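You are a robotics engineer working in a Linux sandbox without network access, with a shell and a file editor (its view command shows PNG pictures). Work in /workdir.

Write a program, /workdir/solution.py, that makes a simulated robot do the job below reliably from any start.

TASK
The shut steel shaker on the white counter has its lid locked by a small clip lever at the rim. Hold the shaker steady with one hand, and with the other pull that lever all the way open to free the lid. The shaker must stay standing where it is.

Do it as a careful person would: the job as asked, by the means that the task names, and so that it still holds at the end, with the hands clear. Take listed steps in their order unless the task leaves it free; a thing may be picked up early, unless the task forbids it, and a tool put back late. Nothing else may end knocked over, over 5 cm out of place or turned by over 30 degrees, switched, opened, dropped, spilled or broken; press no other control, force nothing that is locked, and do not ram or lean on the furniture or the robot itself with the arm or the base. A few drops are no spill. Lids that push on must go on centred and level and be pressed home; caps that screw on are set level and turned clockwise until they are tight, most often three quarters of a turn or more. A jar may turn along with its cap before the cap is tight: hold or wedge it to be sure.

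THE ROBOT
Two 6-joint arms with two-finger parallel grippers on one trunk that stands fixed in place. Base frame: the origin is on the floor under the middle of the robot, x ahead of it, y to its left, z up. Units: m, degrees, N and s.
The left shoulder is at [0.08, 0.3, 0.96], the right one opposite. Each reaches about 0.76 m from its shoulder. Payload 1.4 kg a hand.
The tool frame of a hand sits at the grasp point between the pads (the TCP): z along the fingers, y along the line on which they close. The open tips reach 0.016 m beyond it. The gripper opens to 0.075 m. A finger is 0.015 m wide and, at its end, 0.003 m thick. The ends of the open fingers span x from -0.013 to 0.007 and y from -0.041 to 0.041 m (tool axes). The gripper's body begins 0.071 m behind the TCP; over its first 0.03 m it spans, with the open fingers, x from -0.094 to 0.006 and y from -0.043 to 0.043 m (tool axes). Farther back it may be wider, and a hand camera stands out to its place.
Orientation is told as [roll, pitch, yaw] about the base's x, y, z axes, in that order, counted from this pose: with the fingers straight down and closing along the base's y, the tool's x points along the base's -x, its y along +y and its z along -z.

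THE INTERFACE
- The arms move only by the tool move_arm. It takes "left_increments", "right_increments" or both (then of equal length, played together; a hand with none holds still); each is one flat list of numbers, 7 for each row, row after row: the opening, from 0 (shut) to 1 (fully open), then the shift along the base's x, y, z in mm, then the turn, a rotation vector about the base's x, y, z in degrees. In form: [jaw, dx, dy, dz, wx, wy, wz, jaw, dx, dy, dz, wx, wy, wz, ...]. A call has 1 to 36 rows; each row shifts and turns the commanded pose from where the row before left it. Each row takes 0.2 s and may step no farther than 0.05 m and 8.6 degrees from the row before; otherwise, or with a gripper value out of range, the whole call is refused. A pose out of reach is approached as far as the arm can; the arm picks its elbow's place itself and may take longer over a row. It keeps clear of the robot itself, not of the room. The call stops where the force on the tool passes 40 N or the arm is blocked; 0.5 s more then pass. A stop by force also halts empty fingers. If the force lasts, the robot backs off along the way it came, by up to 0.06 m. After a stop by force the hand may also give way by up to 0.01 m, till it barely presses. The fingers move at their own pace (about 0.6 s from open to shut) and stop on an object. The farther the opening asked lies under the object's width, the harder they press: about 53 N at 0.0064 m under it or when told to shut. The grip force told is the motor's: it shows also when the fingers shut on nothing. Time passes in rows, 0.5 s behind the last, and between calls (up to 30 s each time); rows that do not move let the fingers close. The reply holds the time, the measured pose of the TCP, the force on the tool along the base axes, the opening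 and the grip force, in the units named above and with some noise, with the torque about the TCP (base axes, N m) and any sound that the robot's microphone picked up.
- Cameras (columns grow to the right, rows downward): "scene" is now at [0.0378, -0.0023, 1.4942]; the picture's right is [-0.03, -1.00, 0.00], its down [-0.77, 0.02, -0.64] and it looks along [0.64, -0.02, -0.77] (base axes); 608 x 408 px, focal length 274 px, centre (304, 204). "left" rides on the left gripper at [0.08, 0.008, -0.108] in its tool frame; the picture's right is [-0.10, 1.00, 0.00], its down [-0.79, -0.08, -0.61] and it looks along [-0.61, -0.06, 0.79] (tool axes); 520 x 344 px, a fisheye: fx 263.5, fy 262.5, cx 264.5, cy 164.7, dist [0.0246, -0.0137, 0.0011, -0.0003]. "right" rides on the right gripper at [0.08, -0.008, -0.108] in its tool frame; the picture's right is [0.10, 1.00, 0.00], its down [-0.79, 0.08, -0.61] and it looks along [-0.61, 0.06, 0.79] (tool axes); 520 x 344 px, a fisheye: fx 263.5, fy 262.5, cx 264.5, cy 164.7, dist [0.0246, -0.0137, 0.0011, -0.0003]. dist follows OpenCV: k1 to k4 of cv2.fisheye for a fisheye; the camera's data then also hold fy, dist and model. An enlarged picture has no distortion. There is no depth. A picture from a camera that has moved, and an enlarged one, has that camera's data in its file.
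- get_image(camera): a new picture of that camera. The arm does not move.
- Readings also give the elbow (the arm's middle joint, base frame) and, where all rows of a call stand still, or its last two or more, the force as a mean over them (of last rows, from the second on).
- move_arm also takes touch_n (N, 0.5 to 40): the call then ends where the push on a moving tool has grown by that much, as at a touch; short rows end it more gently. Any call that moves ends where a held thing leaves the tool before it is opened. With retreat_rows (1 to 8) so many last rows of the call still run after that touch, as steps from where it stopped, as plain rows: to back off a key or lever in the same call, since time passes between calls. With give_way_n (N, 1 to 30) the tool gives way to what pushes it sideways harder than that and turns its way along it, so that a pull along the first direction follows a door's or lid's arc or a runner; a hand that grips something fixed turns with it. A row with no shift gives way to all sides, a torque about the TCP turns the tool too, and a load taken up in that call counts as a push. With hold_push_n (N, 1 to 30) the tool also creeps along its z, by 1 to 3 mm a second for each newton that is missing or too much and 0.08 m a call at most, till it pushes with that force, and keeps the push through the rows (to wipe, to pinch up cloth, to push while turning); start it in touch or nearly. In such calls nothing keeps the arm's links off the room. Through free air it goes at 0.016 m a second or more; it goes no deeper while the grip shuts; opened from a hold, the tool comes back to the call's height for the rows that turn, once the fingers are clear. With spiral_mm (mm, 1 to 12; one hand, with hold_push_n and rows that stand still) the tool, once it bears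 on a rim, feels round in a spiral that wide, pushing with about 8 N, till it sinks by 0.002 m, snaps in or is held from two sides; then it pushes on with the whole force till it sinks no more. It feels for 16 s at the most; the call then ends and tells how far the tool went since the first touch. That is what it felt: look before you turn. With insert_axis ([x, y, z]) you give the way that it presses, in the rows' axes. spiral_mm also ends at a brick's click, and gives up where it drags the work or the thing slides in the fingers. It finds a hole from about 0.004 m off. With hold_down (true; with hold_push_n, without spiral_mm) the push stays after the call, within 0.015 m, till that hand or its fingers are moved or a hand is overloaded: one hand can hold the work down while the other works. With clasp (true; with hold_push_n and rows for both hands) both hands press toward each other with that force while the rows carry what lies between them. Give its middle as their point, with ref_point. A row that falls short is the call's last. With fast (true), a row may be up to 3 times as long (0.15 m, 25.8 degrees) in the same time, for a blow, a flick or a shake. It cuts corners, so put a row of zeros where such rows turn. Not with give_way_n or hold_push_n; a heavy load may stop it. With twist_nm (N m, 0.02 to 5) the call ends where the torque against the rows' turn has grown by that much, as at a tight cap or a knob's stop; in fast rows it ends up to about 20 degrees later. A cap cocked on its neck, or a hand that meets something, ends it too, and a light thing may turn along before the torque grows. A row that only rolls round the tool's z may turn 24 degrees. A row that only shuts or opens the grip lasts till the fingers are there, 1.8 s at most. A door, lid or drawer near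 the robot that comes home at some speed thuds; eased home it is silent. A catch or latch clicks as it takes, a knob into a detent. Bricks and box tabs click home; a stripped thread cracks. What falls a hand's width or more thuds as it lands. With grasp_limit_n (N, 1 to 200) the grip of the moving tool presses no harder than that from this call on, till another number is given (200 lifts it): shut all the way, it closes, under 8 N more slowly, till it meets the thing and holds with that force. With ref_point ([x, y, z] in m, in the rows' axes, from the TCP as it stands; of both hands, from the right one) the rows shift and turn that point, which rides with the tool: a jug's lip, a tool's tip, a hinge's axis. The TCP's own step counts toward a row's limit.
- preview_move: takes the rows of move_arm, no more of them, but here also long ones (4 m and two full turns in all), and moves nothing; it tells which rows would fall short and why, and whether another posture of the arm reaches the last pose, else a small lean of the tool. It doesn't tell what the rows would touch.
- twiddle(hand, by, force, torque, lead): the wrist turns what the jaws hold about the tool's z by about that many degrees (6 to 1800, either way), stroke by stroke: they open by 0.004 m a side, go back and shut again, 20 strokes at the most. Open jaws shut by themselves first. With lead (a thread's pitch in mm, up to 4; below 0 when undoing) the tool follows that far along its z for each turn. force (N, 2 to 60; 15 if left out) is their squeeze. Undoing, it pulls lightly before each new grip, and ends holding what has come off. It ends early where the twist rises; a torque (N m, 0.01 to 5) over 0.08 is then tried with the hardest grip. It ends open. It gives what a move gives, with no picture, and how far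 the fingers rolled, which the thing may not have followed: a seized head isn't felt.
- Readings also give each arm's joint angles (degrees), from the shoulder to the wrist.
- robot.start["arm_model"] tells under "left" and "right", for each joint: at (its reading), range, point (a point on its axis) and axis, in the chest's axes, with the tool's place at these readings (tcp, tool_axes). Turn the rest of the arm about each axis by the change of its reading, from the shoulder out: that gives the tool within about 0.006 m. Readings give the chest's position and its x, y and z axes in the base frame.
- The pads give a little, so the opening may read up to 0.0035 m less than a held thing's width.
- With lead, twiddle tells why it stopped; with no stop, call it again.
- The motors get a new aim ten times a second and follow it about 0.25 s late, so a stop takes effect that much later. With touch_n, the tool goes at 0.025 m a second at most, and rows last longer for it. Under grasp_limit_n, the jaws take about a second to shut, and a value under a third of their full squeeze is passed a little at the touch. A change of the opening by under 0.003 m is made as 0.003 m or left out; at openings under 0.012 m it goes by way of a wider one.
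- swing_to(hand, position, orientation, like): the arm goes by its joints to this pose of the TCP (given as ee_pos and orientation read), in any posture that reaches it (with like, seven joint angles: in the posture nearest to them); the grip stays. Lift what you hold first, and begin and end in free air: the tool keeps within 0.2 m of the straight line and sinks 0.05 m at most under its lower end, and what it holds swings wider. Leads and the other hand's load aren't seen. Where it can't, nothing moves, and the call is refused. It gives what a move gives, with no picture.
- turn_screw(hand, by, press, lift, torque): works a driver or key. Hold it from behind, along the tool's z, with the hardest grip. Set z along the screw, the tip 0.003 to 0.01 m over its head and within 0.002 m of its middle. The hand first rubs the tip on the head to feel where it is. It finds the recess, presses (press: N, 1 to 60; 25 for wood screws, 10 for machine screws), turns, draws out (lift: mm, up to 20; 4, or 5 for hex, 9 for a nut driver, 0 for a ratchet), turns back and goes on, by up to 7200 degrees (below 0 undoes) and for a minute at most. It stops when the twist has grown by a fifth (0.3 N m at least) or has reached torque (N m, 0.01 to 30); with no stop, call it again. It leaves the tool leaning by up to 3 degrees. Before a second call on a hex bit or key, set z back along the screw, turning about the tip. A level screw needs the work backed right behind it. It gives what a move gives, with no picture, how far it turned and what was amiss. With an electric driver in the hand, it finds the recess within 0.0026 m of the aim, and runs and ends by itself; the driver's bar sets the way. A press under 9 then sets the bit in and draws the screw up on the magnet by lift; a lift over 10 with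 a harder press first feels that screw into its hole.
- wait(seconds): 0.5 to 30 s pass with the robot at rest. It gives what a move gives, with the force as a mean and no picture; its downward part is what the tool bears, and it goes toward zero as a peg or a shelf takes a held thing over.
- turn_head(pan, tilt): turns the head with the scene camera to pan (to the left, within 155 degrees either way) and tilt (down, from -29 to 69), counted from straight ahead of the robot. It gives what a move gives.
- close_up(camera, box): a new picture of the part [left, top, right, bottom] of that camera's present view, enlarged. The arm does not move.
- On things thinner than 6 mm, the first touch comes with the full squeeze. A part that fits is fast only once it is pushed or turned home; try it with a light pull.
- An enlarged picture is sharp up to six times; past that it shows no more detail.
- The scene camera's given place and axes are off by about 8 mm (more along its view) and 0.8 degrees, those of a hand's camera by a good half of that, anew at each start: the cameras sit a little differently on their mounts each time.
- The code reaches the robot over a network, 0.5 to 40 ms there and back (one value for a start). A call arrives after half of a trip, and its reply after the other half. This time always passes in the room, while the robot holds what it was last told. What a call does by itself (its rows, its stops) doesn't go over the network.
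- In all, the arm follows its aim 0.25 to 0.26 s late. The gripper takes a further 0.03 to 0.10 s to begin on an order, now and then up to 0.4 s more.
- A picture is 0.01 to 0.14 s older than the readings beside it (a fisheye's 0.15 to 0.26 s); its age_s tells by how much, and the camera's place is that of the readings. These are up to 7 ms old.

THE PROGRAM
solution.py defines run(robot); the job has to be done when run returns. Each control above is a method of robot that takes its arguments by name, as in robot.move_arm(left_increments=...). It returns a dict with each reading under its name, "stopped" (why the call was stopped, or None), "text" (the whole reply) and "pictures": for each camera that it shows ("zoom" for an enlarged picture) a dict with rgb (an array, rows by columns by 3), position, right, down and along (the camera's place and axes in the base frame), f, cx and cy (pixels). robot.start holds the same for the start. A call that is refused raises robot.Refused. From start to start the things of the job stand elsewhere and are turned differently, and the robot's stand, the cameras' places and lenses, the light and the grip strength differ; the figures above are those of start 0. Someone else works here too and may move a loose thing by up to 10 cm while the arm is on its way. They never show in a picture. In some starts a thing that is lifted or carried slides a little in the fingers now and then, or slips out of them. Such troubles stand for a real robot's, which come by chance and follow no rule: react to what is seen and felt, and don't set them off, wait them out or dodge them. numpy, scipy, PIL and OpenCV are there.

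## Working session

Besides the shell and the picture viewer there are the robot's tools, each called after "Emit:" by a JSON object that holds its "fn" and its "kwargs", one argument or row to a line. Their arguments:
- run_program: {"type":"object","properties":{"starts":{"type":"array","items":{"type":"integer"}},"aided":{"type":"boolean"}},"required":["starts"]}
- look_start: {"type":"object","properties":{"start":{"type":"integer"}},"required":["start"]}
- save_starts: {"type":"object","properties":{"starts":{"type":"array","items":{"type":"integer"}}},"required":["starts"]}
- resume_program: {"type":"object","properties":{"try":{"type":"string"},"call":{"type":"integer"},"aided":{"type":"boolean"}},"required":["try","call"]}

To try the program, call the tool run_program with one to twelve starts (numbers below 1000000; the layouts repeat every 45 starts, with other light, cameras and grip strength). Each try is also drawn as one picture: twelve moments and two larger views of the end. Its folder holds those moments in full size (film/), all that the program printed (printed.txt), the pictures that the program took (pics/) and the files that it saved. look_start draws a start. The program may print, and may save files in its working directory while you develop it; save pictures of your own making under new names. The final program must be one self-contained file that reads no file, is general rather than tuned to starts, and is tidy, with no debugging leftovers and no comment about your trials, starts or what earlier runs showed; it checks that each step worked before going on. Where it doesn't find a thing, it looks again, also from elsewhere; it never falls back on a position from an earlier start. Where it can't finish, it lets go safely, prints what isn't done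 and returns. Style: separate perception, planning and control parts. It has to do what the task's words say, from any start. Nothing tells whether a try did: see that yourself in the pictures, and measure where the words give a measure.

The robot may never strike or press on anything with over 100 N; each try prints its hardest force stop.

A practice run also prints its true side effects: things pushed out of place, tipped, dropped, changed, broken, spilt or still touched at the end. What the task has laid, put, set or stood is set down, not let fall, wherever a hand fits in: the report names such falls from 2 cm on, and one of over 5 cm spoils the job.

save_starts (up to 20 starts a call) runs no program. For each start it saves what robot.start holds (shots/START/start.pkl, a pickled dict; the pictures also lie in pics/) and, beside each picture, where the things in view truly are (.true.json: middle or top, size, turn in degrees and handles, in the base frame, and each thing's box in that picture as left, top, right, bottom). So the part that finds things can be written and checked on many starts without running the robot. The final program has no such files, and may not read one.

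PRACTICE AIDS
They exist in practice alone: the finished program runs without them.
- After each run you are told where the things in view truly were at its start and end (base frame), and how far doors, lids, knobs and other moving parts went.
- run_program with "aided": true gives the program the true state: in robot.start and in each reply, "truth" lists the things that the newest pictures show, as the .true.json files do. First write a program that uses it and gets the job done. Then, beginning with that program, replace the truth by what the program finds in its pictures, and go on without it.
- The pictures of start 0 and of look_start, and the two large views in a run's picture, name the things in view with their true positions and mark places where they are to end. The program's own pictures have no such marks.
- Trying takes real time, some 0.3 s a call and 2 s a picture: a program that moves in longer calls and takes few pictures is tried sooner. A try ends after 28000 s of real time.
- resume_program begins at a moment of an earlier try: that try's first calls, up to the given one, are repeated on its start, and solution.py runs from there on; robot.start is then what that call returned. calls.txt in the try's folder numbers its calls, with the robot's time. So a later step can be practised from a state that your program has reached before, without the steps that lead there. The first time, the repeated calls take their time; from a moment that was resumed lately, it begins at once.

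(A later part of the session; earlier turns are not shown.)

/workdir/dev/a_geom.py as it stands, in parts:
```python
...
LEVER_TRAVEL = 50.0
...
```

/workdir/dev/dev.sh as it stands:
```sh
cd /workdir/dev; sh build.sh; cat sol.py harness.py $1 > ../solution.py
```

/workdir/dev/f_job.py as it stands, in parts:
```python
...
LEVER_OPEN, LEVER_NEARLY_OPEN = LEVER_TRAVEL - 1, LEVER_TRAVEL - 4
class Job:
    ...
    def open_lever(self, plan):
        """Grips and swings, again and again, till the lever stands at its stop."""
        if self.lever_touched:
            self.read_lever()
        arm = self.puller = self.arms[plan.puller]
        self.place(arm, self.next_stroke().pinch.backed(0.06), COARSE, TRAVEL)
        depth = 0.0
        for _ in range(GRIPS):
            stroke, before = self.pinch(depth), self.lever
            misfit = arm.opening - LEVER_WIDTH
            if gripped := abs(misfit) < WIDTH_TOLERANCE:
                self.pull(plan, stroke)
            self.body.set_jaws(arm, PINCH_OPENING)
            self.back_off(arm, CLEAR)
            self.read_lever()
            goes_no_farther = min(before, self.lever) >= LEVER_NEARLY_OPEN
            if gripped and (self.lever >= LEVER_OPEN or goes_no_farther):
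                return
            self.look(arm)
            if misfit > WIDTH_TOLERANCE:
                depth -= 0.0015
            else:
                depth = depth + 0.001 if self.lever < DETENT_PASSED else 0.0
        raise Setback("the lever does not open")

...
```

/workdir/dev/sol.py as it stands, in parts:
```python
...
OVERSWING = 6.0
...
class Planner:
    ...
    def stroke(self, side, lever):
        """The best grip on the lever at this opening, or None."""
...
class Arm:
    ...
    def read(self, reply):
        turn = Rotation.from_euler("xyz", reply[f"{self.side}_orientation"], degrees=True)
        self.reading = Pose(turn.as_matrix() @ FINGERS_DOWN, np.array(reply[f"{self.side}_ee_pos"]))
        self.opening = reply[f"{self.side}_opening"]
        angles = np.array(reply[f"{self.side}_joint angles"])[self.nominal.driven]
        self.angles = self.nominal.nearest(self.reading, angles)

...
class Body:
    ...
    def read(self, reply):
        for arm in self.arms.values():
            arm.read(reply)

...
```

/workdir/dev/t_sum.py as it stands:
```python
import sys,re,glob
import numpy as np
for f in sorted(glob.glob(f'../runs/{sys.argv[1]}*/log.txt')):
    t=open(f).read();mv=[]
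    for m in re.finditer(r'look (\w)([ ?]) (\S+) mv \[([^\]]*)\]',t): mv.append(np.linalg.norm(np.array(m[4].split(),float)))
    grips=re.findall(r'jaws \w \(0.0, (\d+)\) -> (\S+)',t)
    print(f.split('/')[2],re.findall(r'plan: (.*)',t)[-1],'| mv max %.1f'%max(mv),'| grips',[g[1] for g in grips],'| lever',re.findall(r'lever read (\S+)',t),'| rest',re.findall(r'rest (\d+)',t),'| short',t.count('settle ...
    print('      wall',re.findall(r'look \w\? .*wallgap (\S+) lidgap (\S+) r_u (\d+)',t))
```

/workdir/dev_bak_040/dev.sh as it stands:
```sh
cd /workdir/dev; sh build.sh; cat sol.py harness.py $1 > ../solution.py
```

Emit:
{"fn": "run_program", "kwargs": {
  "starts": [90,91,93,94,96,97,99,101,102,105,106,108],
  "aided": true
}}

```text
start 90: the program ran to its end; ended at 138 s after 95 calls; force stops 0; side effects: none; picture: runs/044_start90/film.png
truly, at the start (base frame, m): front steel shaker middle [0.564, -0.084, 0.982], turned -172.0 degrees; front steel shaker clip middle [0.522, -0.039, 1.05], turned to 0.0 degrees (shut 0.0, open 50.0); front steel shaker lid middle [0.563, -0.078, 1.058], turned to -0.0 degrees (shut 0.0, open 105.0)
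truly, at the end (base frame, m): front steel shaker middle [0.567, -0.077, 0.982], turned -169.0 degrees; front steel shaker clip middle [0.509, -0.023, 1.039], turned to 50.0 degrees (shut 0.0, open 50.0); front steel shaker lid middle [0.565, -0.071, 1.058], turned to -0.0 degrees (shut 0.0, open 105.0)
truly, parts that move: front steel shaker clip turns from 0 (shut) to 50 (open) degrees: 0 at the start, 0 to 50 on the way, 50 at the end; front steel shaker lid turns from 0 (shut) to 105 (open) degrees: -0 at the start, -0 to -0 on the way, -0 at the end
Done: the lever is open, the shaker stands and the hands are clear.
END clock 136.2 max tilt 0 min elbow 66.9 min score 0.23  T:d=[3 7 0] yaw+3 tilt0 lev=50.0

start 91: the program ran to its end; ended at 156 s after 110 calls; force stops 0; side effects: none; picture: runs/044_start91/film.png
truly, at the start (base frame, m): front steel shaker middle [0.485, 0.101, 0.982], turned 163.0 degrees; front steel shaker clip middle [0.466, 0.159, 1.05], turned to 0.0 degrees (shut 0.0, open 50.0); front steel shaker lid middle [0.487, 0.106, 1.058], turned to -0.0 degrees (shut 0.0, open 105.0)
truly, at the end (base frame, m): front steel shaker middle [0.491, 0.102, 0.982], turned 164.0 degrees; front steel shaker clip middle [0.465, 0.177, 1.039], turned to 50.0 degrees (shut 0.0, open 50.0); front steel shaker lid middle [0.493, 0.108, 1.058], turned to -0.0 degrees (shut 0.0, open 105.0)
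truly, parts that move: front steel shaker clip turns from 0 (shut) to 50 (open) degrees: 0 at the start, 0 to 50 on the way, 50 at the end; front steel shaker lid turns from 0 (shut) to 105 (open) degrees: -0 at the start, -0 to -0 on the way, -0 at the end
Done: the lever is open, the shaker stands and the hands are clear.
END clock 155.2 max tilt 0 min elbow 69.7 min score 0.23  T:d=[6 1 0] yaw+1 tilt0 lev=50.0

start 93: the program ran to its end; ended at 197 s after 141 calls; force stops 0; side effects: none; picture: runs/044_start93/film.png
truly, at the start (base frame, m): front steel shaker middle [0.537, -0.25, 0.982], turned -152.0 degrees; front steel shaker clip middle [0.482, -0.222, 1.05], turned to 0.0 degrees (shut 0.0, open 50.0); front steel shaker lid middle [0.534, -0.245, 1.058], turned to -0.0 degrees (shut 0.0, open 105.0)
truly, at the end (base frame, m): front steel shaker middle [0.537, -0.245, 0.982], turned -151.0 degrees; front steel shaker clip middle [0.465, -0.21, 1.039], turned to 50.0 degrees (shut 0.0, open 50.0); front steel shaker lid middle [0.534, -0.24, 1.058], turned to -0.0 degrees (shut 0.0, open 105.0)
truly, parts that move: front steel shaker clip turns from 0 (shut) to 50 (open) degrees: 0 at the start, 0 to 50 on the way, 50 at the end; front steel shaker lid turns from 0 (shut) to 105 (open) degrees: -0 at the start, -0 to -0 on the way, -0 at the end
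Done: the lever is open, the shaker stands and the hands are clear.
END clock 195.8 max tilt 0 min elbow 39.1 min score 0.24  T:d=[0 5 0] yaw+1 tilt0 lev=50.0

start 94: the program ran to its end; ended at 146 s after 104 calls; force stops 0; side effects: none; picture: runs/044_start94/film.png
truly, at the start (base frame, m): front steel shaker middle [0.631, -0.039, 0.982], turned -110.0 degrees; front steel shaker clip middle [0.572, -0.054, 1.05], turned to 0.0 degrees (shut 0.0, open 50.0)
truly, at the end (base frame, m): front steel shaker middle [0.631, -0.042, 0.982], turned -110.0 degrees; front steel shaker clip middle [0.554, -0.064, 1.039], turned to 49.9 degrees (shut 0.0, open 50.0)
truly, parts that move: front steel shaker clip turns from 0 (shut) to 50 (open) degrees: 0 at the start, 0 to 50 on the way, 49.9 at the end; front steel shaker lid turns from 0 (shut) to 105 (open) degrees: -0 at the start, -0 to -0 on the way, -0 at the end
Done: the lever is open, the shaker stands and the hands are clear.
END clock 144.7 max tilt 0 min elbow 31.1 min score 0.25  T:d=[ 0 -3  0] yaw+0 tilt0 lev=49.9

start 96: the program ran to its end; ended at 134 s after 92 calls; force stops 0; side effects: none; picture: runs/044_start96/film.png
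truly, at the start (base frame, m): front steel shaker middle [0.608, 0.025, 0.982], turned -82.0 degrees; front steel shaker clip middle [0.562, -0.017, 1.05], turned to 0.0 degrees (shut 0.0, open 50.0); front steel shaker lid middle [0.602, 0.024, 1.058], turned to -0.0 degrees (shut 0.0, open 105.0)
truly, at the end (base frame, m): front steel shaker middle [0.611, 0.019, 0.982], turned -84.0 degrees; front steel shaker clip middle [0.551, -0.034, 1.039], turned to 49.8 degrees (shut 0.0, open 50.0); front steel shaker lid middle [0.605, 0.018, 1.058], turned to -0.0 degrees (shut 0.0, open 105.0)
truly, parts that move: front steel shaker clip turns from 0 (shut) to 50 (open) degrees: 0 at the start, 0 to 50 on the way, 49.8 at the end; front steel shaker lid turns from 0 (shut) to 105 (open) degrees: -0 at the start, -0 to -0 on the way, -0 at the end
Done: the lever is open, the shaker stands and the hands are clear.
END clock 132.8 max tilt 0 min elbow 70.0 min score 0.23  T:d=[ 3 -6  0] yaw-2 tilt0 lev=49.8

start 97: the program ran to its end; ended at 145 s after 101 calls; force stops 0; side effects: none; picture: runs/044_start97/film.png
truly, at the start (base frame, m): front steel shaker middle [0.654, -0.144, 0.982], turned -119.0 degrees; front steel shaker clip middle [0.593, -0.15, 1.05], turned to 0.0 degrees (shut 0.0, open 50.0); front steel shaker lid middle [0.649, -0.141, 1.058], turned to -0.0 degrees (shut 0.0, open 105.0)
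truly, at the end (base frame, m): front steel shaker middle [0.655, -0.148, 0.982], turned -118.0 degrees; front steel shaker clip middle [0.576, -0.158, 1.039], turned to 50.0 degrees (shut 0.0, open 50.0); front steel shaker lid middle [0.65, -0.146, 1.058], turned to -0.0 degrees (shut 0.0, open 105.0)
truly, parts that move: front steel shaker clip turns from 0 (shut) to 50 (open) degrees: 0 at the start, 0 to 50 on the way, 50 at the end; front steel shaker lid turns from 0 (shut) to 105 (open) degrees: -0 at the start, -0 to -0 on the way, -0 at the end
Done: the lever is open, the shaker stands and the hands are clear.
END clock 143.8 max tilt 0 min elbow 37.5 min score 0.22  T:d=[ 1 -4  0] yaw+1 tilt0 lev=50.0

start 99: the program ran to its end; ended at 139 s after 94 calls; force stops 0; side effects: none; picture: runs/044_start99/film.png
truly, at the start (base frame, m): front steel shaker middle [0.617, 0.114, 0.982], turned -88.0 degrees; front steel shaker clip middle [0.567, 0.078, 1.05], turned to 0.0 degrees (shut 0.0, open 50.0); front steel shaker lid middle [0.611, 0.114, 1.058], turned to -0.0 degrees (shut 0.0, open 105.0)
truly, at the end (base frame, m): front steel shaker middle [0.617, 0.109, 0.982], turned -88.0 degrees; front steel shaker clip middle [0.554, 0.06, 1.039], turned to 50.0 degrees (shut 0.0, open 50.0); front steel shaker lid middle [0.611, 0.108, 1.058], turned to -0.0 degrees (shut 0.0, open 105.0)
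truly, parts that move: front steel shaker clip turns from 0 (shut) to 50 (open) degrees: 0 at the start, 0 to 50 on the way, 50 at the end; front steel shaker lid turns from 0 (shut) to 105 (open) degrees: -0 at the start, -0 to -0 on the way, -0 at the end
Done: the lever is open, the shaker stands and the hands are clear.
END clock 138.1 max tilt 1 min elbow 34.8 min score 0.25  T:d=[ 0 -5  0] yaw+0 tilt0 lev=50.0

start 101: the program ran to its end; ended at 134 s after 92 calls; force stops 0; side effects: none; picture: runs/044_start101/film.png
truly, at the start (base frame, m): front steel shaker middle [0.5, 0.205, 0.982], turned -68.0 degrees; front steel shaker clip middle [0.466, 0.154, 1.05], turned to 0.0 degrees (shut 0.0, open 50.0); front steel shaker lid middle [0.495, 0.203, 1.058], turned to -0.0 degrees (shut 0.0, open 105.0)
truly, at the end (base frame, m): front steel shaker middle [0.504, 0.2, 0.982], turned -69.0 degrees; front steel shaker clip middle [0.46, 0.134, 1.039], turned to 50.0 degrees (shut 0.0, open 50.0); front steel shaker lid middle [0.499, 0.198, 1.058], turned to -0.0 degrees (shut 0.0, open 105.0)
truly, parts that move: front steel shaker clip turns from 0 (shut) to 50 (open) degrees: 0 at the start, 0 to 50 on the way, 50 at the end; front steel shaker lid turns from 0 (shut) to 105 (open) degrees: -0 at the start, -0 to -0 on the way, -0 at the end
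Done: the lever is open, the shaker stands and the hands are clear.
END clock 132.9 max tilt 0 min elbow 50.6 min score 0.26  T:d=[ 4 -5  0] yaw-1 tilt0 lev=50.0

start 102: the program ran to its end; ended at 164 s after 117 calls; force stops 0; side effects: none; picture: runs/044_start102/film.png
truly, at the start (base frame, m): front steel shaker middle [0.607, -0.021, 0.982], turned -152.0 degrees; front steel shaker clip middle [0.552, 0.007, 1.05], turned to 0.0 degrees (shut 0.0, open 50.0); front steel shaker lid middle [0.604, -0.016, 1.058], turned to -0.0 degrees (shut 0.0, open 105.0)
truly, at the end (base frame, m): front steel shaker middle [0.608, -0.015, 0.982], turned -152.0 degrees; front steel shaker clip middle [0.536, 0.02, 1.039], turned to 50.0 degrees (shut 0.0, open 50.0)
truly, parts that move: front steel shaker clip turns from 0 (shut) to 50 (open) degrees: 0 at the start, 0 to 50 on the way, 50 at the end; front steel shaker lid turns from 0 (shut) to 105 (open) degrees: -0 at the start, -0 to -0 on the way, -0 at the end
Done: the lever is open, the shaker stands and the hands are clear.
END clock 162.7 max tilt 0 min elbow 62.7 min score 0.23  T:d=[1 6 0] yaw+0 tilt0 lev=50.0

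start 105: the program ran to its end; ended at 149 s after 104 calls; force stops 0; side effects: none; picture: runs/044_start105/film.png
truly, at the start (base frame, m): front steel shaker middle [0.604, -0.039, 0.982], turned -53.0 degrees; front steel shaker clip middle [0.585, -0.097, 1.05], turned to 0.0 degrees (shut 0.0, open 50.0); front steel shaker lid middle [0.6, -0.042, 1.058], turned to -0.0 degrees (shut 0.0, open 105.0)
truly, at the end (base frame, m): front steel shaker middle [0.607, -0.04, 0.982], turned -52.0 degrees; front steel shaker clip middle [0.584, -0.116, 1.04], turned to 48.8 degrees (shut 0.0, open 50.0); front steel shaker lid middle [0.603, -0.044, 1.058], turned to -0.0 degrees (shut 0.0, open 105.0)
truly, parts that move: front steel shaker clip turns from 0 (shut) to 50 (open) degrees: 0 at the start, 0 to 48.8 on the way, 48.8 at the end; front steel shaker lid turns from 0 (shut) to 105 (open) degrees: -0 at the start, -0 to -0 on the way, -0 at the end
Done: the lever is open, the shaker stands and the hands are clear.
END clock 147.8 max tilt 0 min elbow 47.4 min score 0.25  T:d=[ 3 -1  0] yaw+1 tilt0 lev=48.8

start 106: the program ran to its end; ended at 144 s after 100 calls; force stops 0; side effects: none; picture: runs/044_start106/film.png
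truly, at the start (base frame, m): front steel shaker middle [0.639, -0.034, 0.982], turned -114.0 degrees; front steel shaker clip middle [0.579, -0.046, 1.05], turned to 0.0 degrees (shut 0.0, open 50.0)
truly, at the end (base frame, m): front steel shaker middle [0.639, -0.039, 0.982], turned -115.0 degrees; front steel shaker clip middle [0.561, -0.054, 1.039], turned to 50.0 degrees (shut 0.0, open 50.0)
truly, parts that move: front steel shaker clip turns from 0 (shut) to 50 (open) degrees: 0 at the start, 0 to 50 on the way, 50 at the end; front steel shaker lid turns from 0 (shut) to 105 (open) degrees: -0 at the start, -0 to -0 on the way, -0 at the end
Done: the lever is open, the shaker stands and the hands are clear.
END clock 142.8 max tilt 0 min elbow 43.0 min score 0.22  T:d=[ 0 -5  0] yaw-1 tilt0 lev=50.0

start 108: the program ran to its end; ended at 153 s after 107 calls; force stops 0; side effects: none; picture: runs/044_start108/film.png
truly, at the start (base frame, m): front steel shaker middle [0.558, -0.133, 0.982], turned -57.0 degrees; front steel shaker clip middle [0.535, -0.19, 1.05], turned to 0.0 degrees (shut 0.0, open 50.0); front steel shaker lid middle [0.553, -0.136, 1.058], turned to -0.0 degrees (shut 0.0, open 105.0)
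truly, at the end (base frame, m): front steel shaker middle [0.561, -0.136, 0.982], turned -59.0 degrees; front steel shaker clip middle [0.529, -0.209, 1.039], turned to 50.0 degrees (shut 0.0, open 50.0); front steel shaker lid middle [0.556, -0.14, 1.058], turned to -0.0 degrees (shut 0.0, open 105.0)
truly, parts that move: front steel shaker clip turns from 0 (shut) to 50 (open) degrees: 0 at the start, 0 to 50 on the way, 50 at the end; front steel shaker lid turns from 0 (shut) to 105 (open) degrees: -0 at the start, -0 to -0 on the way, -0 at the end
Done: the lever is open, the shaker stands and the hands are clear.
END clock 151.5 max tilt 0 min elbow 55.3 min score 0.27  T:d=[ 3 -3  0] yaw-2 tilt0 lev=50.0
```

```bash
cd /workdir/dev; python t_sum.py 044 | grep -v wall; tail -22 ../runs/044_start105/log.txt | cut -c1-190; grep -h -B3 -A1 'lever read 4[5-9]\|lever read 50' ../runs/04[34]*/log.txt | grep -E 'look .\? .*tip|lever read' | sed -E 's/.*(dip -?[0-9]+).*(lev=.*)/\1 \2/' | paste - - 
```

```text
044_start101 puller right hold at -85 from -85 dip 25 | mv max 4.9 | grips ['0.0157', '0.0157'] | lever ['19.5', '50.0'] | rest [] | short 0 | off [1.1, -1.2]
044_start102 puller left hold at 85 from 85 dip 25 | mv max 5.6 | grips ['0.0151', '0.0157'] | lever ['18.5', '50.0'] | rest [] | short 0 | off [-0.1, 1.7]
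044_start105 puller right hold at -85 from -85 dip 25 | mv max 6.6 | grips ['0.0155', '0.0158'] | lever ['20.5', '49.0'] | rest [] | short 0 | off [2.4, -0.7]
044_start106 puller right hold at -78 from -78 dip 25 | mv max 5.0 | grips ['0.0155', '0.0158'] | lever ['20.0', '50.0'] | rest [] | short 0 | off [1.5, 1.7]
044_start108 puller right hold at -85 from -85 dip 25 | mv max 5.4 | grips ['0.0156', '0.0156'] | lever ['19.5', '50.0'] | rest [] | short 0 | off [-2.7, 4.2]
044_start90 puller left hold at 85 from 85 dip 25 | mv max 4.1 | grips ['0.0155', '0.0158'] | lever ['15.5', '50.0'] | rest [] | short 0 | off [-0.9, -0.5]
044_start91 puller left hold at 85 from 85 dip 25 | mv max 5.7 | grips ['0.0154', '0.0156'] | lever ['19.5', '50.0'] | rest [] | short 0 | off [0.7, -2.8]
044_start93 puller left hold at 85 from 85 dip 25 | mv max 5.7 | grips ['0.0155', '0.0158', '0.0155'] | lever ['17.0', '48.0', '50.0'] | rest [] | short 0 | off [-0.4, -1.0]
044_start94 puller right hold at -85 from -85 dip 25 | mv max 5.8 | grips ['0.0154', '0.0158'] | lever ['19.0', '49.5'] | rest [] | short 0 | off [0.3, -0.3]
044_start96 puller right hold at -85 from -85 dip 25 | mv max 6.3 | grips ['0.0155', '0.0158'] | lever ['20.0', '49.5'] | rest [] | short 0 | off [4.0, -0.3]
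044_start97 puller right hold at -55 from -55 dip 25 | mv max 4.9 | grips ['0.0156', '0.0156'] | lever ['17.5', '50.0'] | rest [] | short 0 | off [0.7, -0.7]
044_start99 puller right hold at -85 from -85 dip 25 | mv max 4.1 | grips ['0.0152', '0.016'] | lever ['18.0', '50.0'] | rest [] | short 0 | off [1.0, 0.7]
 58 narrow 0.0661 F [-3.1  2.1  3.7] grasp 2.1
 61 look r? 0.29 mv [ 1.3  2.  -0.7] [-0.  -0.1 -0.6] | tip [ 71.4   0.2 158.9] dip -11 yaw 0.2 roll -0.4 o 0.0155 | T:d=[ 1 -1  0] yaw+0 tilt0 lev=19.8
 62 jaws r (0.035,) -> 0.0356 F [-0.6  1.1  1.4] T:d=[ 1 -1  0] yaw+0 tilt0 lev=19.9
 65 look l? 0.28 mv [-0.8  0.8 -0.7] [-0.5 -0.4 -0.9] | wallgap 0.5 lidgap -1.4 r_u 24 dip 25 F [-2.7  1.8  3. ] | T:d=[ 1 -1  0] yaw+0 tilt0 lev=19.9
    lever read 20.5
 66 look r  0.30 mv [ 0.7  1.2 -1. ] [-0.  -0.2 -0.2] | tip [103.1  -2.1 157.8] dip -12 yaw 0.6 roll -0.9 o 0.0356 | T:d=[ 1 -1  0] yaw+0 tilt0 lev=20.0
 71 look r  0.28 mv [-5.  -3.7  2.2] [0.2 0.8 1.3] | tip [100.3   1.9 163.6] dip 21 yaw -1.4 roll -0.3 o 0.0356 | T:d=[ 1 -1  0] yaw+0 tilt0 lev=20.0
 74 look r  0.27 mv [0.8 0.3 0. ] [-0.2  0.1 -0. ] | tip [ 78.5  -1.8 154.8] dip 20 yaw 0.2 roll 0.4 o 0.0356 | T:d=[ 1 -1  0] yaw+0 tilt0 lev=20.0
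 77 look r  0.25 mv [ 0.5 -0.   0.3] [-0.   0.2  0.2] | tip [ 63.9  -1.  148.6] dip 20 yaw -0.1 roll 0.3 o 0.0356 | T:d=[ 1 -1  0] yaw+0 tilt0 lev=20.0
 78 jaws r (0.0, 35) -> 0.0158 F [-5.9 -0.7 -0.2] T:d=[ 2 -1  0] yaw+0 tilt0 lev=19.8
 79 narrow 0.0627 F [-2.3  2.2  4. ] grasp 3.7
 82 look r? 0.27 mv [ 0.2  1.7 -0.4] [ 0.  -0.3  0.5] | tip [ 69.2   0.2 143.9] dip 6 yaw 0.3 roll -0.0 o 0.0158 | T:d=[ 3 -1  0] yaw+1 tilt0 lev=34.2
 83 narrow 0.0598 F [-2.4  0.8  3.7] grasp 2.4
 86 look r? 0.29 mv [ 2.1  2.1 -1.3] [-0.1 -0.5 -1. ] | tip [ 73.3   0.1 139.8] dip -9 yaw 0.4 roll -0.2 o 0.0158 | T:d=[ 3 -1  0] yaw+1 tilt0 lev=48.7
 87 jaws r (0.035,) -> 0.0347 F [-0.3 -0.1  0.7] T:d=[ 3 -1  0] yaw+1 tilt0 lev=48.7
 90 look l? 0.28 mv [-0.4  1.8  0.1] [ 0.  -0.   0.9] | wallgap 0.9 lidgap -2.0 r_u 26 dip 25 F [-3.   0.8  4.2] | T:d=[ 3 -1  0] yaw+1 tilt0 lev=48.7
    lever read 49.0
 91 jaws r (0.035,) -> 0.0347 F [0.6 1.2 1.9] T:d=[ 3 -1  0] yaw+1 tilt0 lev=48.7
 96 jaws l (0.075,) -> 0.075 F [-2.   1.6  4.9] T:d=[ 3 -1  0] yaw+1 tilt0 lev=48.8
104 survey [610.6 -40.5 900. ] 256 (49.0,)  T:d=[ 3 -1  0] yaw+1 tilt0 lev=48.8
Done: the lever is open, the shaker stands and the hands are clear.
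END clock 147.8 max tilt 0 min elbow 47.4 min score 0.25  T:d=[ 3 -1  0] yaw+1 tilt0 lev=48.8
dip -6 lev=50.0	    lever read 49.5
dip -12 lev=46.1	    lever read 46.0
dip 10 lev=50.0	    lever read 49.5
dip -1 lev=50.0	    lever read 50.0
dip -9 lev=47.0	    lever read 46.5
dip 10 lev=50.0	    lever read 50.0
dip -12 lev=47.2	    lever read 46.5
dip 9 lev=50.0	    lever read 49.5
dip -14 lev=45.6	    lever read 45.5
dip 4 lev=50.0	    lever read 50.0
dip -2 lev=50.0	    lever read 50.0
dip -1 lev=50.0	    lever read 50.0
dip -5 lev=50.0	    lever read 49.5
dip -6 lev=49.9	    lever read 50.0
dip -6 lev=50.0	    lever read 50.0
dip -0 lev=50.0	    lever read 50.0
dip -2 lev=50.0	    lever read 50.0
dip -4 lev=50.0	    lever read 50.0
dip -9 lev=48.7	    lever read 49.0
dip -6 lev=50.0	    lever read 50.0
dip -1 lev=50.0	    lever read 50.0
dip -6 lev=50.0	    lever read 50.0
dip -3 lev=50.0	    lever read 50.0
dip -12 lev=48.0	    lever read 48.0
dip 12 lev=50.0	    lever read 50.0
dip -3 lev=50.0	    lever read 49.5
dip -7 lev=50.0	    lever read 49.5
dip -4 lev=50.0	    lever read 50.0
dip -4 lev=50.0	    lever read 50.0
```

```bash
cd /workdir/dev; python - <<'E'
def sub(f,a,b,n=1):
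    s=open(f).read();assert s.count(a)==n,(f,a,s.count(a));open(f,'w').write(s.replace(a,b))
sub('f_job.py','''            goes_no_farther = min(before, self.lever) >= LEVER_NEARLY_OPEN
            if gripped and (self.lever >= LEVER_OPEN or goes_no_farther):
''','''            swung_home = gripped and before + stroke.swing > LEVER_TRAVEL + OVERSWING / 2
            goes_no_farther = min(before, self.lever) >= LEVER_NEARLY_OPEN
            if swung_home and (self.lever >= LEVER_OPEN or goes_no_farther):
''')
E
sh dev.sh
```

```text
(no output)
```

Emit:
{"fn": "run_program", "kwargs": {
  "starts": [105,109,110,111,112,113,114,115,117,118,120,121],
  "aided": true
}}

```text
start 105: the program ran to its end; ended at 193 s after 138 calls; force stops 0; side effects: none; picture: runs/045_start105/film.png
truly, at the start (base frame, m): front steel shaker middle [0.604, -0.039, 0.982], turned -53.0 degrees; front steel shaker clip middle [0.585, -0.097, 1.05], turned to 0.0 degrees (shut 0.0, open 50.0); front steel shaker lid middle [0.6, -0.042, 1.058], turned to -0.0 degrees (shut 0.0, open 105.0)
truly, at the end (base frame, m): front steel shaker middle [0.609, -0.037, 0.982], turned -52.0 degrees; front steel shaker clip middle [0.587, -0.114, 1.039], turned to 50.0 degrees (shut 0.0, open 50.0); front steel shaker lid middle [0.604, -0.041, 1.058], turned to -0.0 degrees (shut 0.0, open 105.0)
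truly, parts that move: front steel shaker clip turns from 0 (shut) to 50 (open) degrees: 0 at the start, 0 to 50 on the way, 50 at the end; front steel shaker lid turns from 0 (shut) to 105 (open) degrees: -0 at the start, -0 to -0 on the way, -0 at the end
Done: the lever is open, the shaker stands and the hands are clear.
END clock 191.7 max tilt 0 min elbow 46.5 min score 0.23  T:d=[5 2 0] yaw+1 tilt0 lev=50.0

start 109: the program ran to its end; ended at 136 s after 93 calls; force stops 0; side effects: none; picture: runs/045_start109/film.png
truly, at the start (base frame, m): front steel shaker middle [0.529, 0.091, 0.982], turned -164.0 degrees; front steel shaker clip middle [0.481, 0.13, 1.05], turned to 0.0 degrees (shut 0.0, open 50.0); front steel shaker lid middle [0.527, 0.096, 1.058], turned to -0.0 degrees (shut 0.0, open 105.0)
truly, at the end (base frame, m): front steel shaker middle [0.533, 0.098, 0.982], turned -162.0 degrees; front steel shaker clip middle [0.469, 0.145, 1.039], turned to 50.0 degrees (shut 0.0, open 50.0); front steel shaker lid middle [0.531, 0.104, 1.058], turned to -0.0 degrees (shut 0.0, open 105.0)
truly, parts that move: front steel shaker clip turns from 0 (shut) to 50 (open) degrees: 0 at the start, 0 to 50 on the way, 50 at the end; front steel shaker lid turns from 0 (shut) to 105 (open) degrees: -0 at the start, -0 to -0 on the way, -0 at the end
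Done: the lever is open, the shaker stands and the hands are clear.
END clock 134.7 max tilt 0 min elbow 69.8 min score 0.23  T:d=[4 7 0] yaw+2 tilt0 lev=50.0

start 110: the program ran to its end; ended at 138 s after 96 calls; force stops 0; side effects: none; picture: runs/045_start110/film.png
truly, at the start (base frame, m): front steel shaker middle [0.567, 0.025, 0.982], turned -177.0 degrees; front steel shaker clip middle [0.53, 0.074, 1.05], turned to 0.0 degrees (shut 0.0, open 50.0); front steel shaker lid middle [0.567, 0.031, 1.058], turned to -0.0 degrees (shut 0.0, open 105.0)
truly, at the end (base frame, m): front steel shaker middle [0.574, 0.031, 0.982], turned -177.0 degrees; front steel shaker clip middle [0.524, 0.093, 1.039], turned to 50.0 degrees (shut 0.0, open 50.0); front steel shaker lid middle [0.573, 0.037, 1.058], turned to -0.0 degrees (shut 0.0, open 105.0)
truly, parts that move: front steel shaker clip turns from 0 (shut) to 50 (open) degrees: 0 at the start, 0 to 50 on the way, 50 at the end; front steel shaker lid turns from 0 (shut) to 105 (open) degrees: -0 at the start, -0 to -0 on the way, -0 at the end
Done: the lever is open, the shaker stands and the hands are clear.
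END clock 136.5 max tilt 0 min elbow 69.7 min score 0.23  T:d=[7 6 0] yaw+0 tilt0 lev=50.0

start 111: the program ran to its end; ended at 155 s after 108 calls; force stops 0; side effects: none; picture: runs/045_start111/film.png
truly, at the start (base frame, m): front steel shaker middle [0.564, -0.025, 0.982], turned -56.0 degrees; front steel shaker clip middle [0.542, -0.082, 1.05], turned to 0.0 degrees (shut 0.0, open 50.0); front steel shaker lid middle [0.559, -0.028, 1.058], turned to -0.0 degrees (shut 0.0, open 105.0)
truly, at the end (base frame, m): front steel shaker middle [0.57, -0.026, 0.982], turned -57.0 degrees; front steel shaker clip middle [0.54, -0.1, 1.039], turned to 50.0 degrees (shut 0.0, open 50.0); front steel shaker lid middle [0.565, -0.03, 1.058], turned to -0.0 degrees (shut 0.0, open 105.0)
truly, parts that move: front steel shaker clip turns from 0 (shut) to 50 (open) degrees: 0 at the start, 0 to 50 on the way, 50 at the end; front steel shaker lid turns from 0 (shut) to 105 (open) degrees: -0 at the start, -0 to -0 on the way, -0 at the end
Done: the lever is open, the shaker stands and the hands are clear.
END clock 154.0 max tilt 0 min elbow 52.9 min score 0.25  T:d=[ 6 -1  0] yaw-1 tilt0 lev=50.0

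start 112: the program ran to its end; ended at 155 s after 111 calls; force stops 0; side effects: none; picture: runs/045_start112/film.png
truly, at the start (base frame, m): front steel shaker middle [0.567, 0.011, 0.982], turned -81.0 degrees; front steel shaker clip middle [0.522, -0.032, 1.05], turned to 0.0 degrees (shut 0.0, open 50.0); front steel shaker lid middle [0.561, 0.01, 1.058], turned to -0.0 degrees (shut 0.0, open 105.0)
truly, at the end (base frame, m): front steel shaker middle [0.57, 0.006, 0.982], turned -82.0 degrees; front steel shaker clip middle [0.512, -0.048, 1.039], turned to 50.0 degrees (shut 0.0, open 50.0); front steel shaker lid middle [0.564, 0.005, 1.058], turned to -0.0 degrees (shut 0.0, open 105.0)
truly, parts that move: front steel shaker clip turns from 0 (shut) to 50 (open) degrees: 0 at the start, 0 to 50 on the way, 50 at the end; front steel shaker lid turns from 0 (shut) to 105 (open) degrees: -0 at the start, -0 to -0 on the way, -0 at the end
Done: the lever is open, the shaker stands and the hands are clear.
END clock 154.1 max tilt 0 min elbow 69.5 min score 0.23  T:d=[ 3 -5  0] yaw-1 tilt0 lev=50.0

start 113: the program ran to its end; ended at 141 s after 96 calls; force stops 0; side effects: none; picture: runs/045_start113/film.png
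truly, at the start (base frame, m): front steel shaker middle [0.604, -0.01, 0.982], turned -110.0 degrees; front steel shaker clip middle [0.545, -0.025, 1.05], turned to 0.0 degrees (shut 0.0, open 50.0); front steel shaker lid middle [0.599, -0.008, 1.058], turned to -0.0 degrees (shut 0.0, open 105.0)
truly, at the end (base frame, m): front steel shaker middle [0.606, -0.014, 0.982], turned -111.0 degrees; front steel shaker clip middle [0.529, -0.034, 1.039], turned to 49.3 degrees (shut 0.0, open 50.0)
truly, parts that move: front steel shaker clip turns from 0 (shut) to 50 (open) degrees: 0 at the start, 0 to 50 on the way, 49.3 at the end; front steel shaker lid turns from 0 (shut) to 105 (open) degrees: -0 at the start, -0 to -0 on the way, -0 at the end
Done: the lever is open, the shaker stands and the hands are clear.
END clock 139.4 max tilt 0 min elbow 58.6 min score 0.24  T:d=[ 2 -4  0] yaw-1 tilt0 lev=49.3

start 114: the program ran to its end; ended at 159 s after 114 calls; force stops 0; side effects: none; picture: runs/045_start114/film.png
truly, at the start (base frame, m): front steel shaker middle [0.502, -0.175, 0.982], turned 162.0 degrees; front steel shaker clip middle [0.485, -0.116, 1.05], turned to 0.0 degrees (shut 0.0, open 50.0); front steel shaker lid middle [0.504, -0.17, 1.058], turned to -0.0 degrees (shut 0.0, open 105.0)
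truly, at the end (base frame, m): front steel shaker middle [0.506, -0.17, 0.982], turned 165.0 degrees; front steel shaker clip middle [0.478, -0.096, 1.039], turned to 50.0 degrees (shut 0.0, open 50.0); front steel shaker lid middle [0.508, -0.164, 1.058], turned to -0.0 degrees (shut 0.0, open 105.0)
truly, parts that move: front steel shaker clip turns from 0 (shut) to 50 (open) degrees: 0 at the start, 0 to 50 on the way, 50 at the end; front steel shaker lid turns from 0 (shut) to 105 (open) degrees: -0 at the start, -0 to -0 on the way, -0 at the end
Done: the lever is open, the shaker stands and the hands are clear.
END clock 158.2 max tilt 1 min elbow 52.5 min score 0.24  T:d=[4 5 0] yaw+3 tilt0 lev=50.0

start 115: the program ran to its end; ended at 226 s after 173 calls; force stops 0; side effects: none; picture: runs/045_start115/film.png
truly, at the start (base frame, m): front steel shaker middle [0.636, -0.124, 0.982], turned -145.0 degrees; front steel shaker clip middle [0.578, -0.103, 1.05], turned to 0.0 degrees (shut 0.0, open 50.0)
truly, at the end (base frame, m): front steel shaker middle [0.635, -0.121, 0.982], turned -146.0 degrees; front steel shaker clip middle [0.56, -0.092, 1.039], turned to 50.0 degrees (shut 0.0, open 50.0); front steel shaker lid middle [0.631, -0.116, 1.058], turned to -0.0 degrees (shut 0.0, open 105.0)
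truly, parts that move: front steel shaker clip turns from 0 (shut) to 50 (open) degrees: 0 at the start, 0 to 50 on the way, 50 at the end; front steel shaker lid turns from 0 (shut) to 105 (open) degrees: -0 at the start, -0 to -0 on the way, -0 at the end
Done: the lever is open, the shaker stands and the hands are clear.
END clock 225.2 max tilt 0 min elbow 41.7 min score 0.20  T:d=[-1  3  0] yaw-1 tilt0 lev=50.0

start 117: the program ran to its end; ended at 152 s after 109 calls; force stops 0; side effects: none; picture: runs/045_start117/film.png
truly, at the start (base frame, m): front steel shaker middle [0.617, 0.057, 0.982], turned -162.0 degrees; front steel shaker clip middle [0.568, 0.094, 1.05], turned to 0.0 degrees (shut 0.0, open 50.0); front steel shaker lid middle [0.615, 0.062, 1.058], turned to -0.0 degrees (shut 0.0, open 105.0)
truly, at the end (base frame, m): front steel shaker middle [0.621, 0.065, 0.982], turned -162.0 degrees; front steel shaker clip middle [0.557, 0.113, 1.039], turned to 50.0 degrees (shut 0.0, open 50.0); front steel shaker lid middle [0.619, 0.071, 1.058], turned to -0.0 degrees (shut 0.0, open 105.0)
truly, parts that move: front steel shaker clip turns from 0 (shut) to 50 (open) degrees: 0 at the start, 0 to 50 on the way, 50 at the end; front steel shaker lid turns from 0 (shut) to 105 (open) degrees: -0 at the start, -0 to -0 on the way, -0 at the end
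Done: the lever is open, the shaker stands and the hands are clear.
END clock 151.1 max tilt 0 min elbow 68.2 min score 0.24  T:d=[4 8 0] yaw+0 tilt0 lev=50.0

start 118: the program ran to its end; ended at 163 s after 115 calls; force stops 0; side effects: none; picture: runs/045_start118/film.png
truly, at the start (base frame, m): front steel shaker middle [0.536, 0.196, 0.982], turned -106.0 degrees; front steel shaker clip middle [0.478, 0.177, 1.05], turned to 0.0 degrees (shut 0.0, open 50.0); front steel shaker lid middle [0.531, 0.198, 1.058], turned to -0.0 degrees (shut 0.0, open 105.0)
truly, at the end (base frame, m): front steel shaker middle [0.536, 0.192, 0.982], turned -105.0 degrees; front steel shaker clip middle [0.461, 0.165, 1.039], turned to 50.0 degrees (shut 0.0, open 50.0); front steel shaker lid middle [0.53, 0.194, 1.058], turned to -0.0 degrees (shut 0.0, open 105.0)
truly, parts that move: front steel shaker clip turns from 0 (shut) to 50 (open) degrees: 0 at the start, 0 to 50 on the way, 50 at the end; front steel shaker lid turns from 0 (shut) to 105 (open) degrees: -0 at the start, -0 to -0 on the way, -0 at the end
Done: the lever is open, the shaker stands and the hands are clear.
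END clock 162.1 max tilt 0 min elbow 35.7 min score 0.23  T:d=[ 0 -4  0] yaw+1 tilt0 lev=50.0

start 120: the program ran to its end; ended at 157 s after 113 calls; force stops 0; side effects: none; picture: runs/045_start120/film.png
truly, at the start (base frame, m): front steel shaker middle [0.587, 0.026, 0.982], turned -98.0 degrees; front steel shaker clip middle [0.532, -0.001, 1.05], turned to 0.0 degrees (shut 0.0, open 50.0); front steel shaker lid middle [0.581, 0.027, 1.058], turned to -0.0 degrees (shut 0.0, open 105.0)
truly, at the end (base frame, m): front steel shaker middle [0.585, 0.02, 0.982], turned -98.0 degrees; front steel shaker clip middle [0.514, -0.016, 1.039], turned to 50.0 degrees (shut 0.0, open 50.0); front steel shaker lid middle [0.579, 0.021, 1.058], turned to -0.0 degrees (shut 0.0, open 105.0)
truly, parts that move: front steel shaker clip turns from 0 (shut) to 50 (open) degrees: 0 at the start, 0 to 50 on the way, 50 at the end; front steel shaker lid turns from 0 (shut) to 105 (open) degrees: -0 at the start, -0 to -0 on the way, -0 at the end
Done: the lever is open, the shaker stands and the hands are clear.
END clock 155.4 max tilt 1 min elbow 69.0 min score 0.22  T:d=[-2 -6  0] yaw+0 tilt0 lev=50.0

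start 121: the program ran to its end; ended at 163 s after 116 calls; force stops 0; side effects: none; picture: runs/045_start121/film.png
truly, at the start (base frame, m): front steel shaker middle [0.518, 0.004, 0.982], turned -132.0 degrees; front steel shaker clip middle [0.457, 0.012, 1.05], turned to 0.0 degrees (shut 0.0, open 50.0); front steel shaker lid middle [0.514, 0.008, 1.058], turned to -0.0 degrees (shut 0.0, open 105.0)
truly, at the end (base frame, m): front steel shaker middle [0.517, 0.009, 0.982], turned -129.0 degrees; front steel shaker clip middle [0.437, 0.014, 1.039], turned to 50.0 degrees (shut 0.0, open 50.0); front steel shaker lid middle [0.512, 0.013, 1.058], turned to -0.0 degrees (shut 0.0, open 105.0)
truly, parts that move: front steel shaker clip turns from 0 (shut) to 50 (open) degrees: 0 at the start, 0 to 50 on the way, 50 at the end; front steel shaker lid turns from 0 (shut) to 105 (open) degrees: -0 at the start, -0 to -0 on the way, -0 at the end
Done: the lever is open, the shaker stands and the hands are clear.
END clock 162.1 max tilt 0 min elbow 47.0 min score 0.19  T:d=[-1  5  0] yaw+3 tilt0 lev=50.0
```

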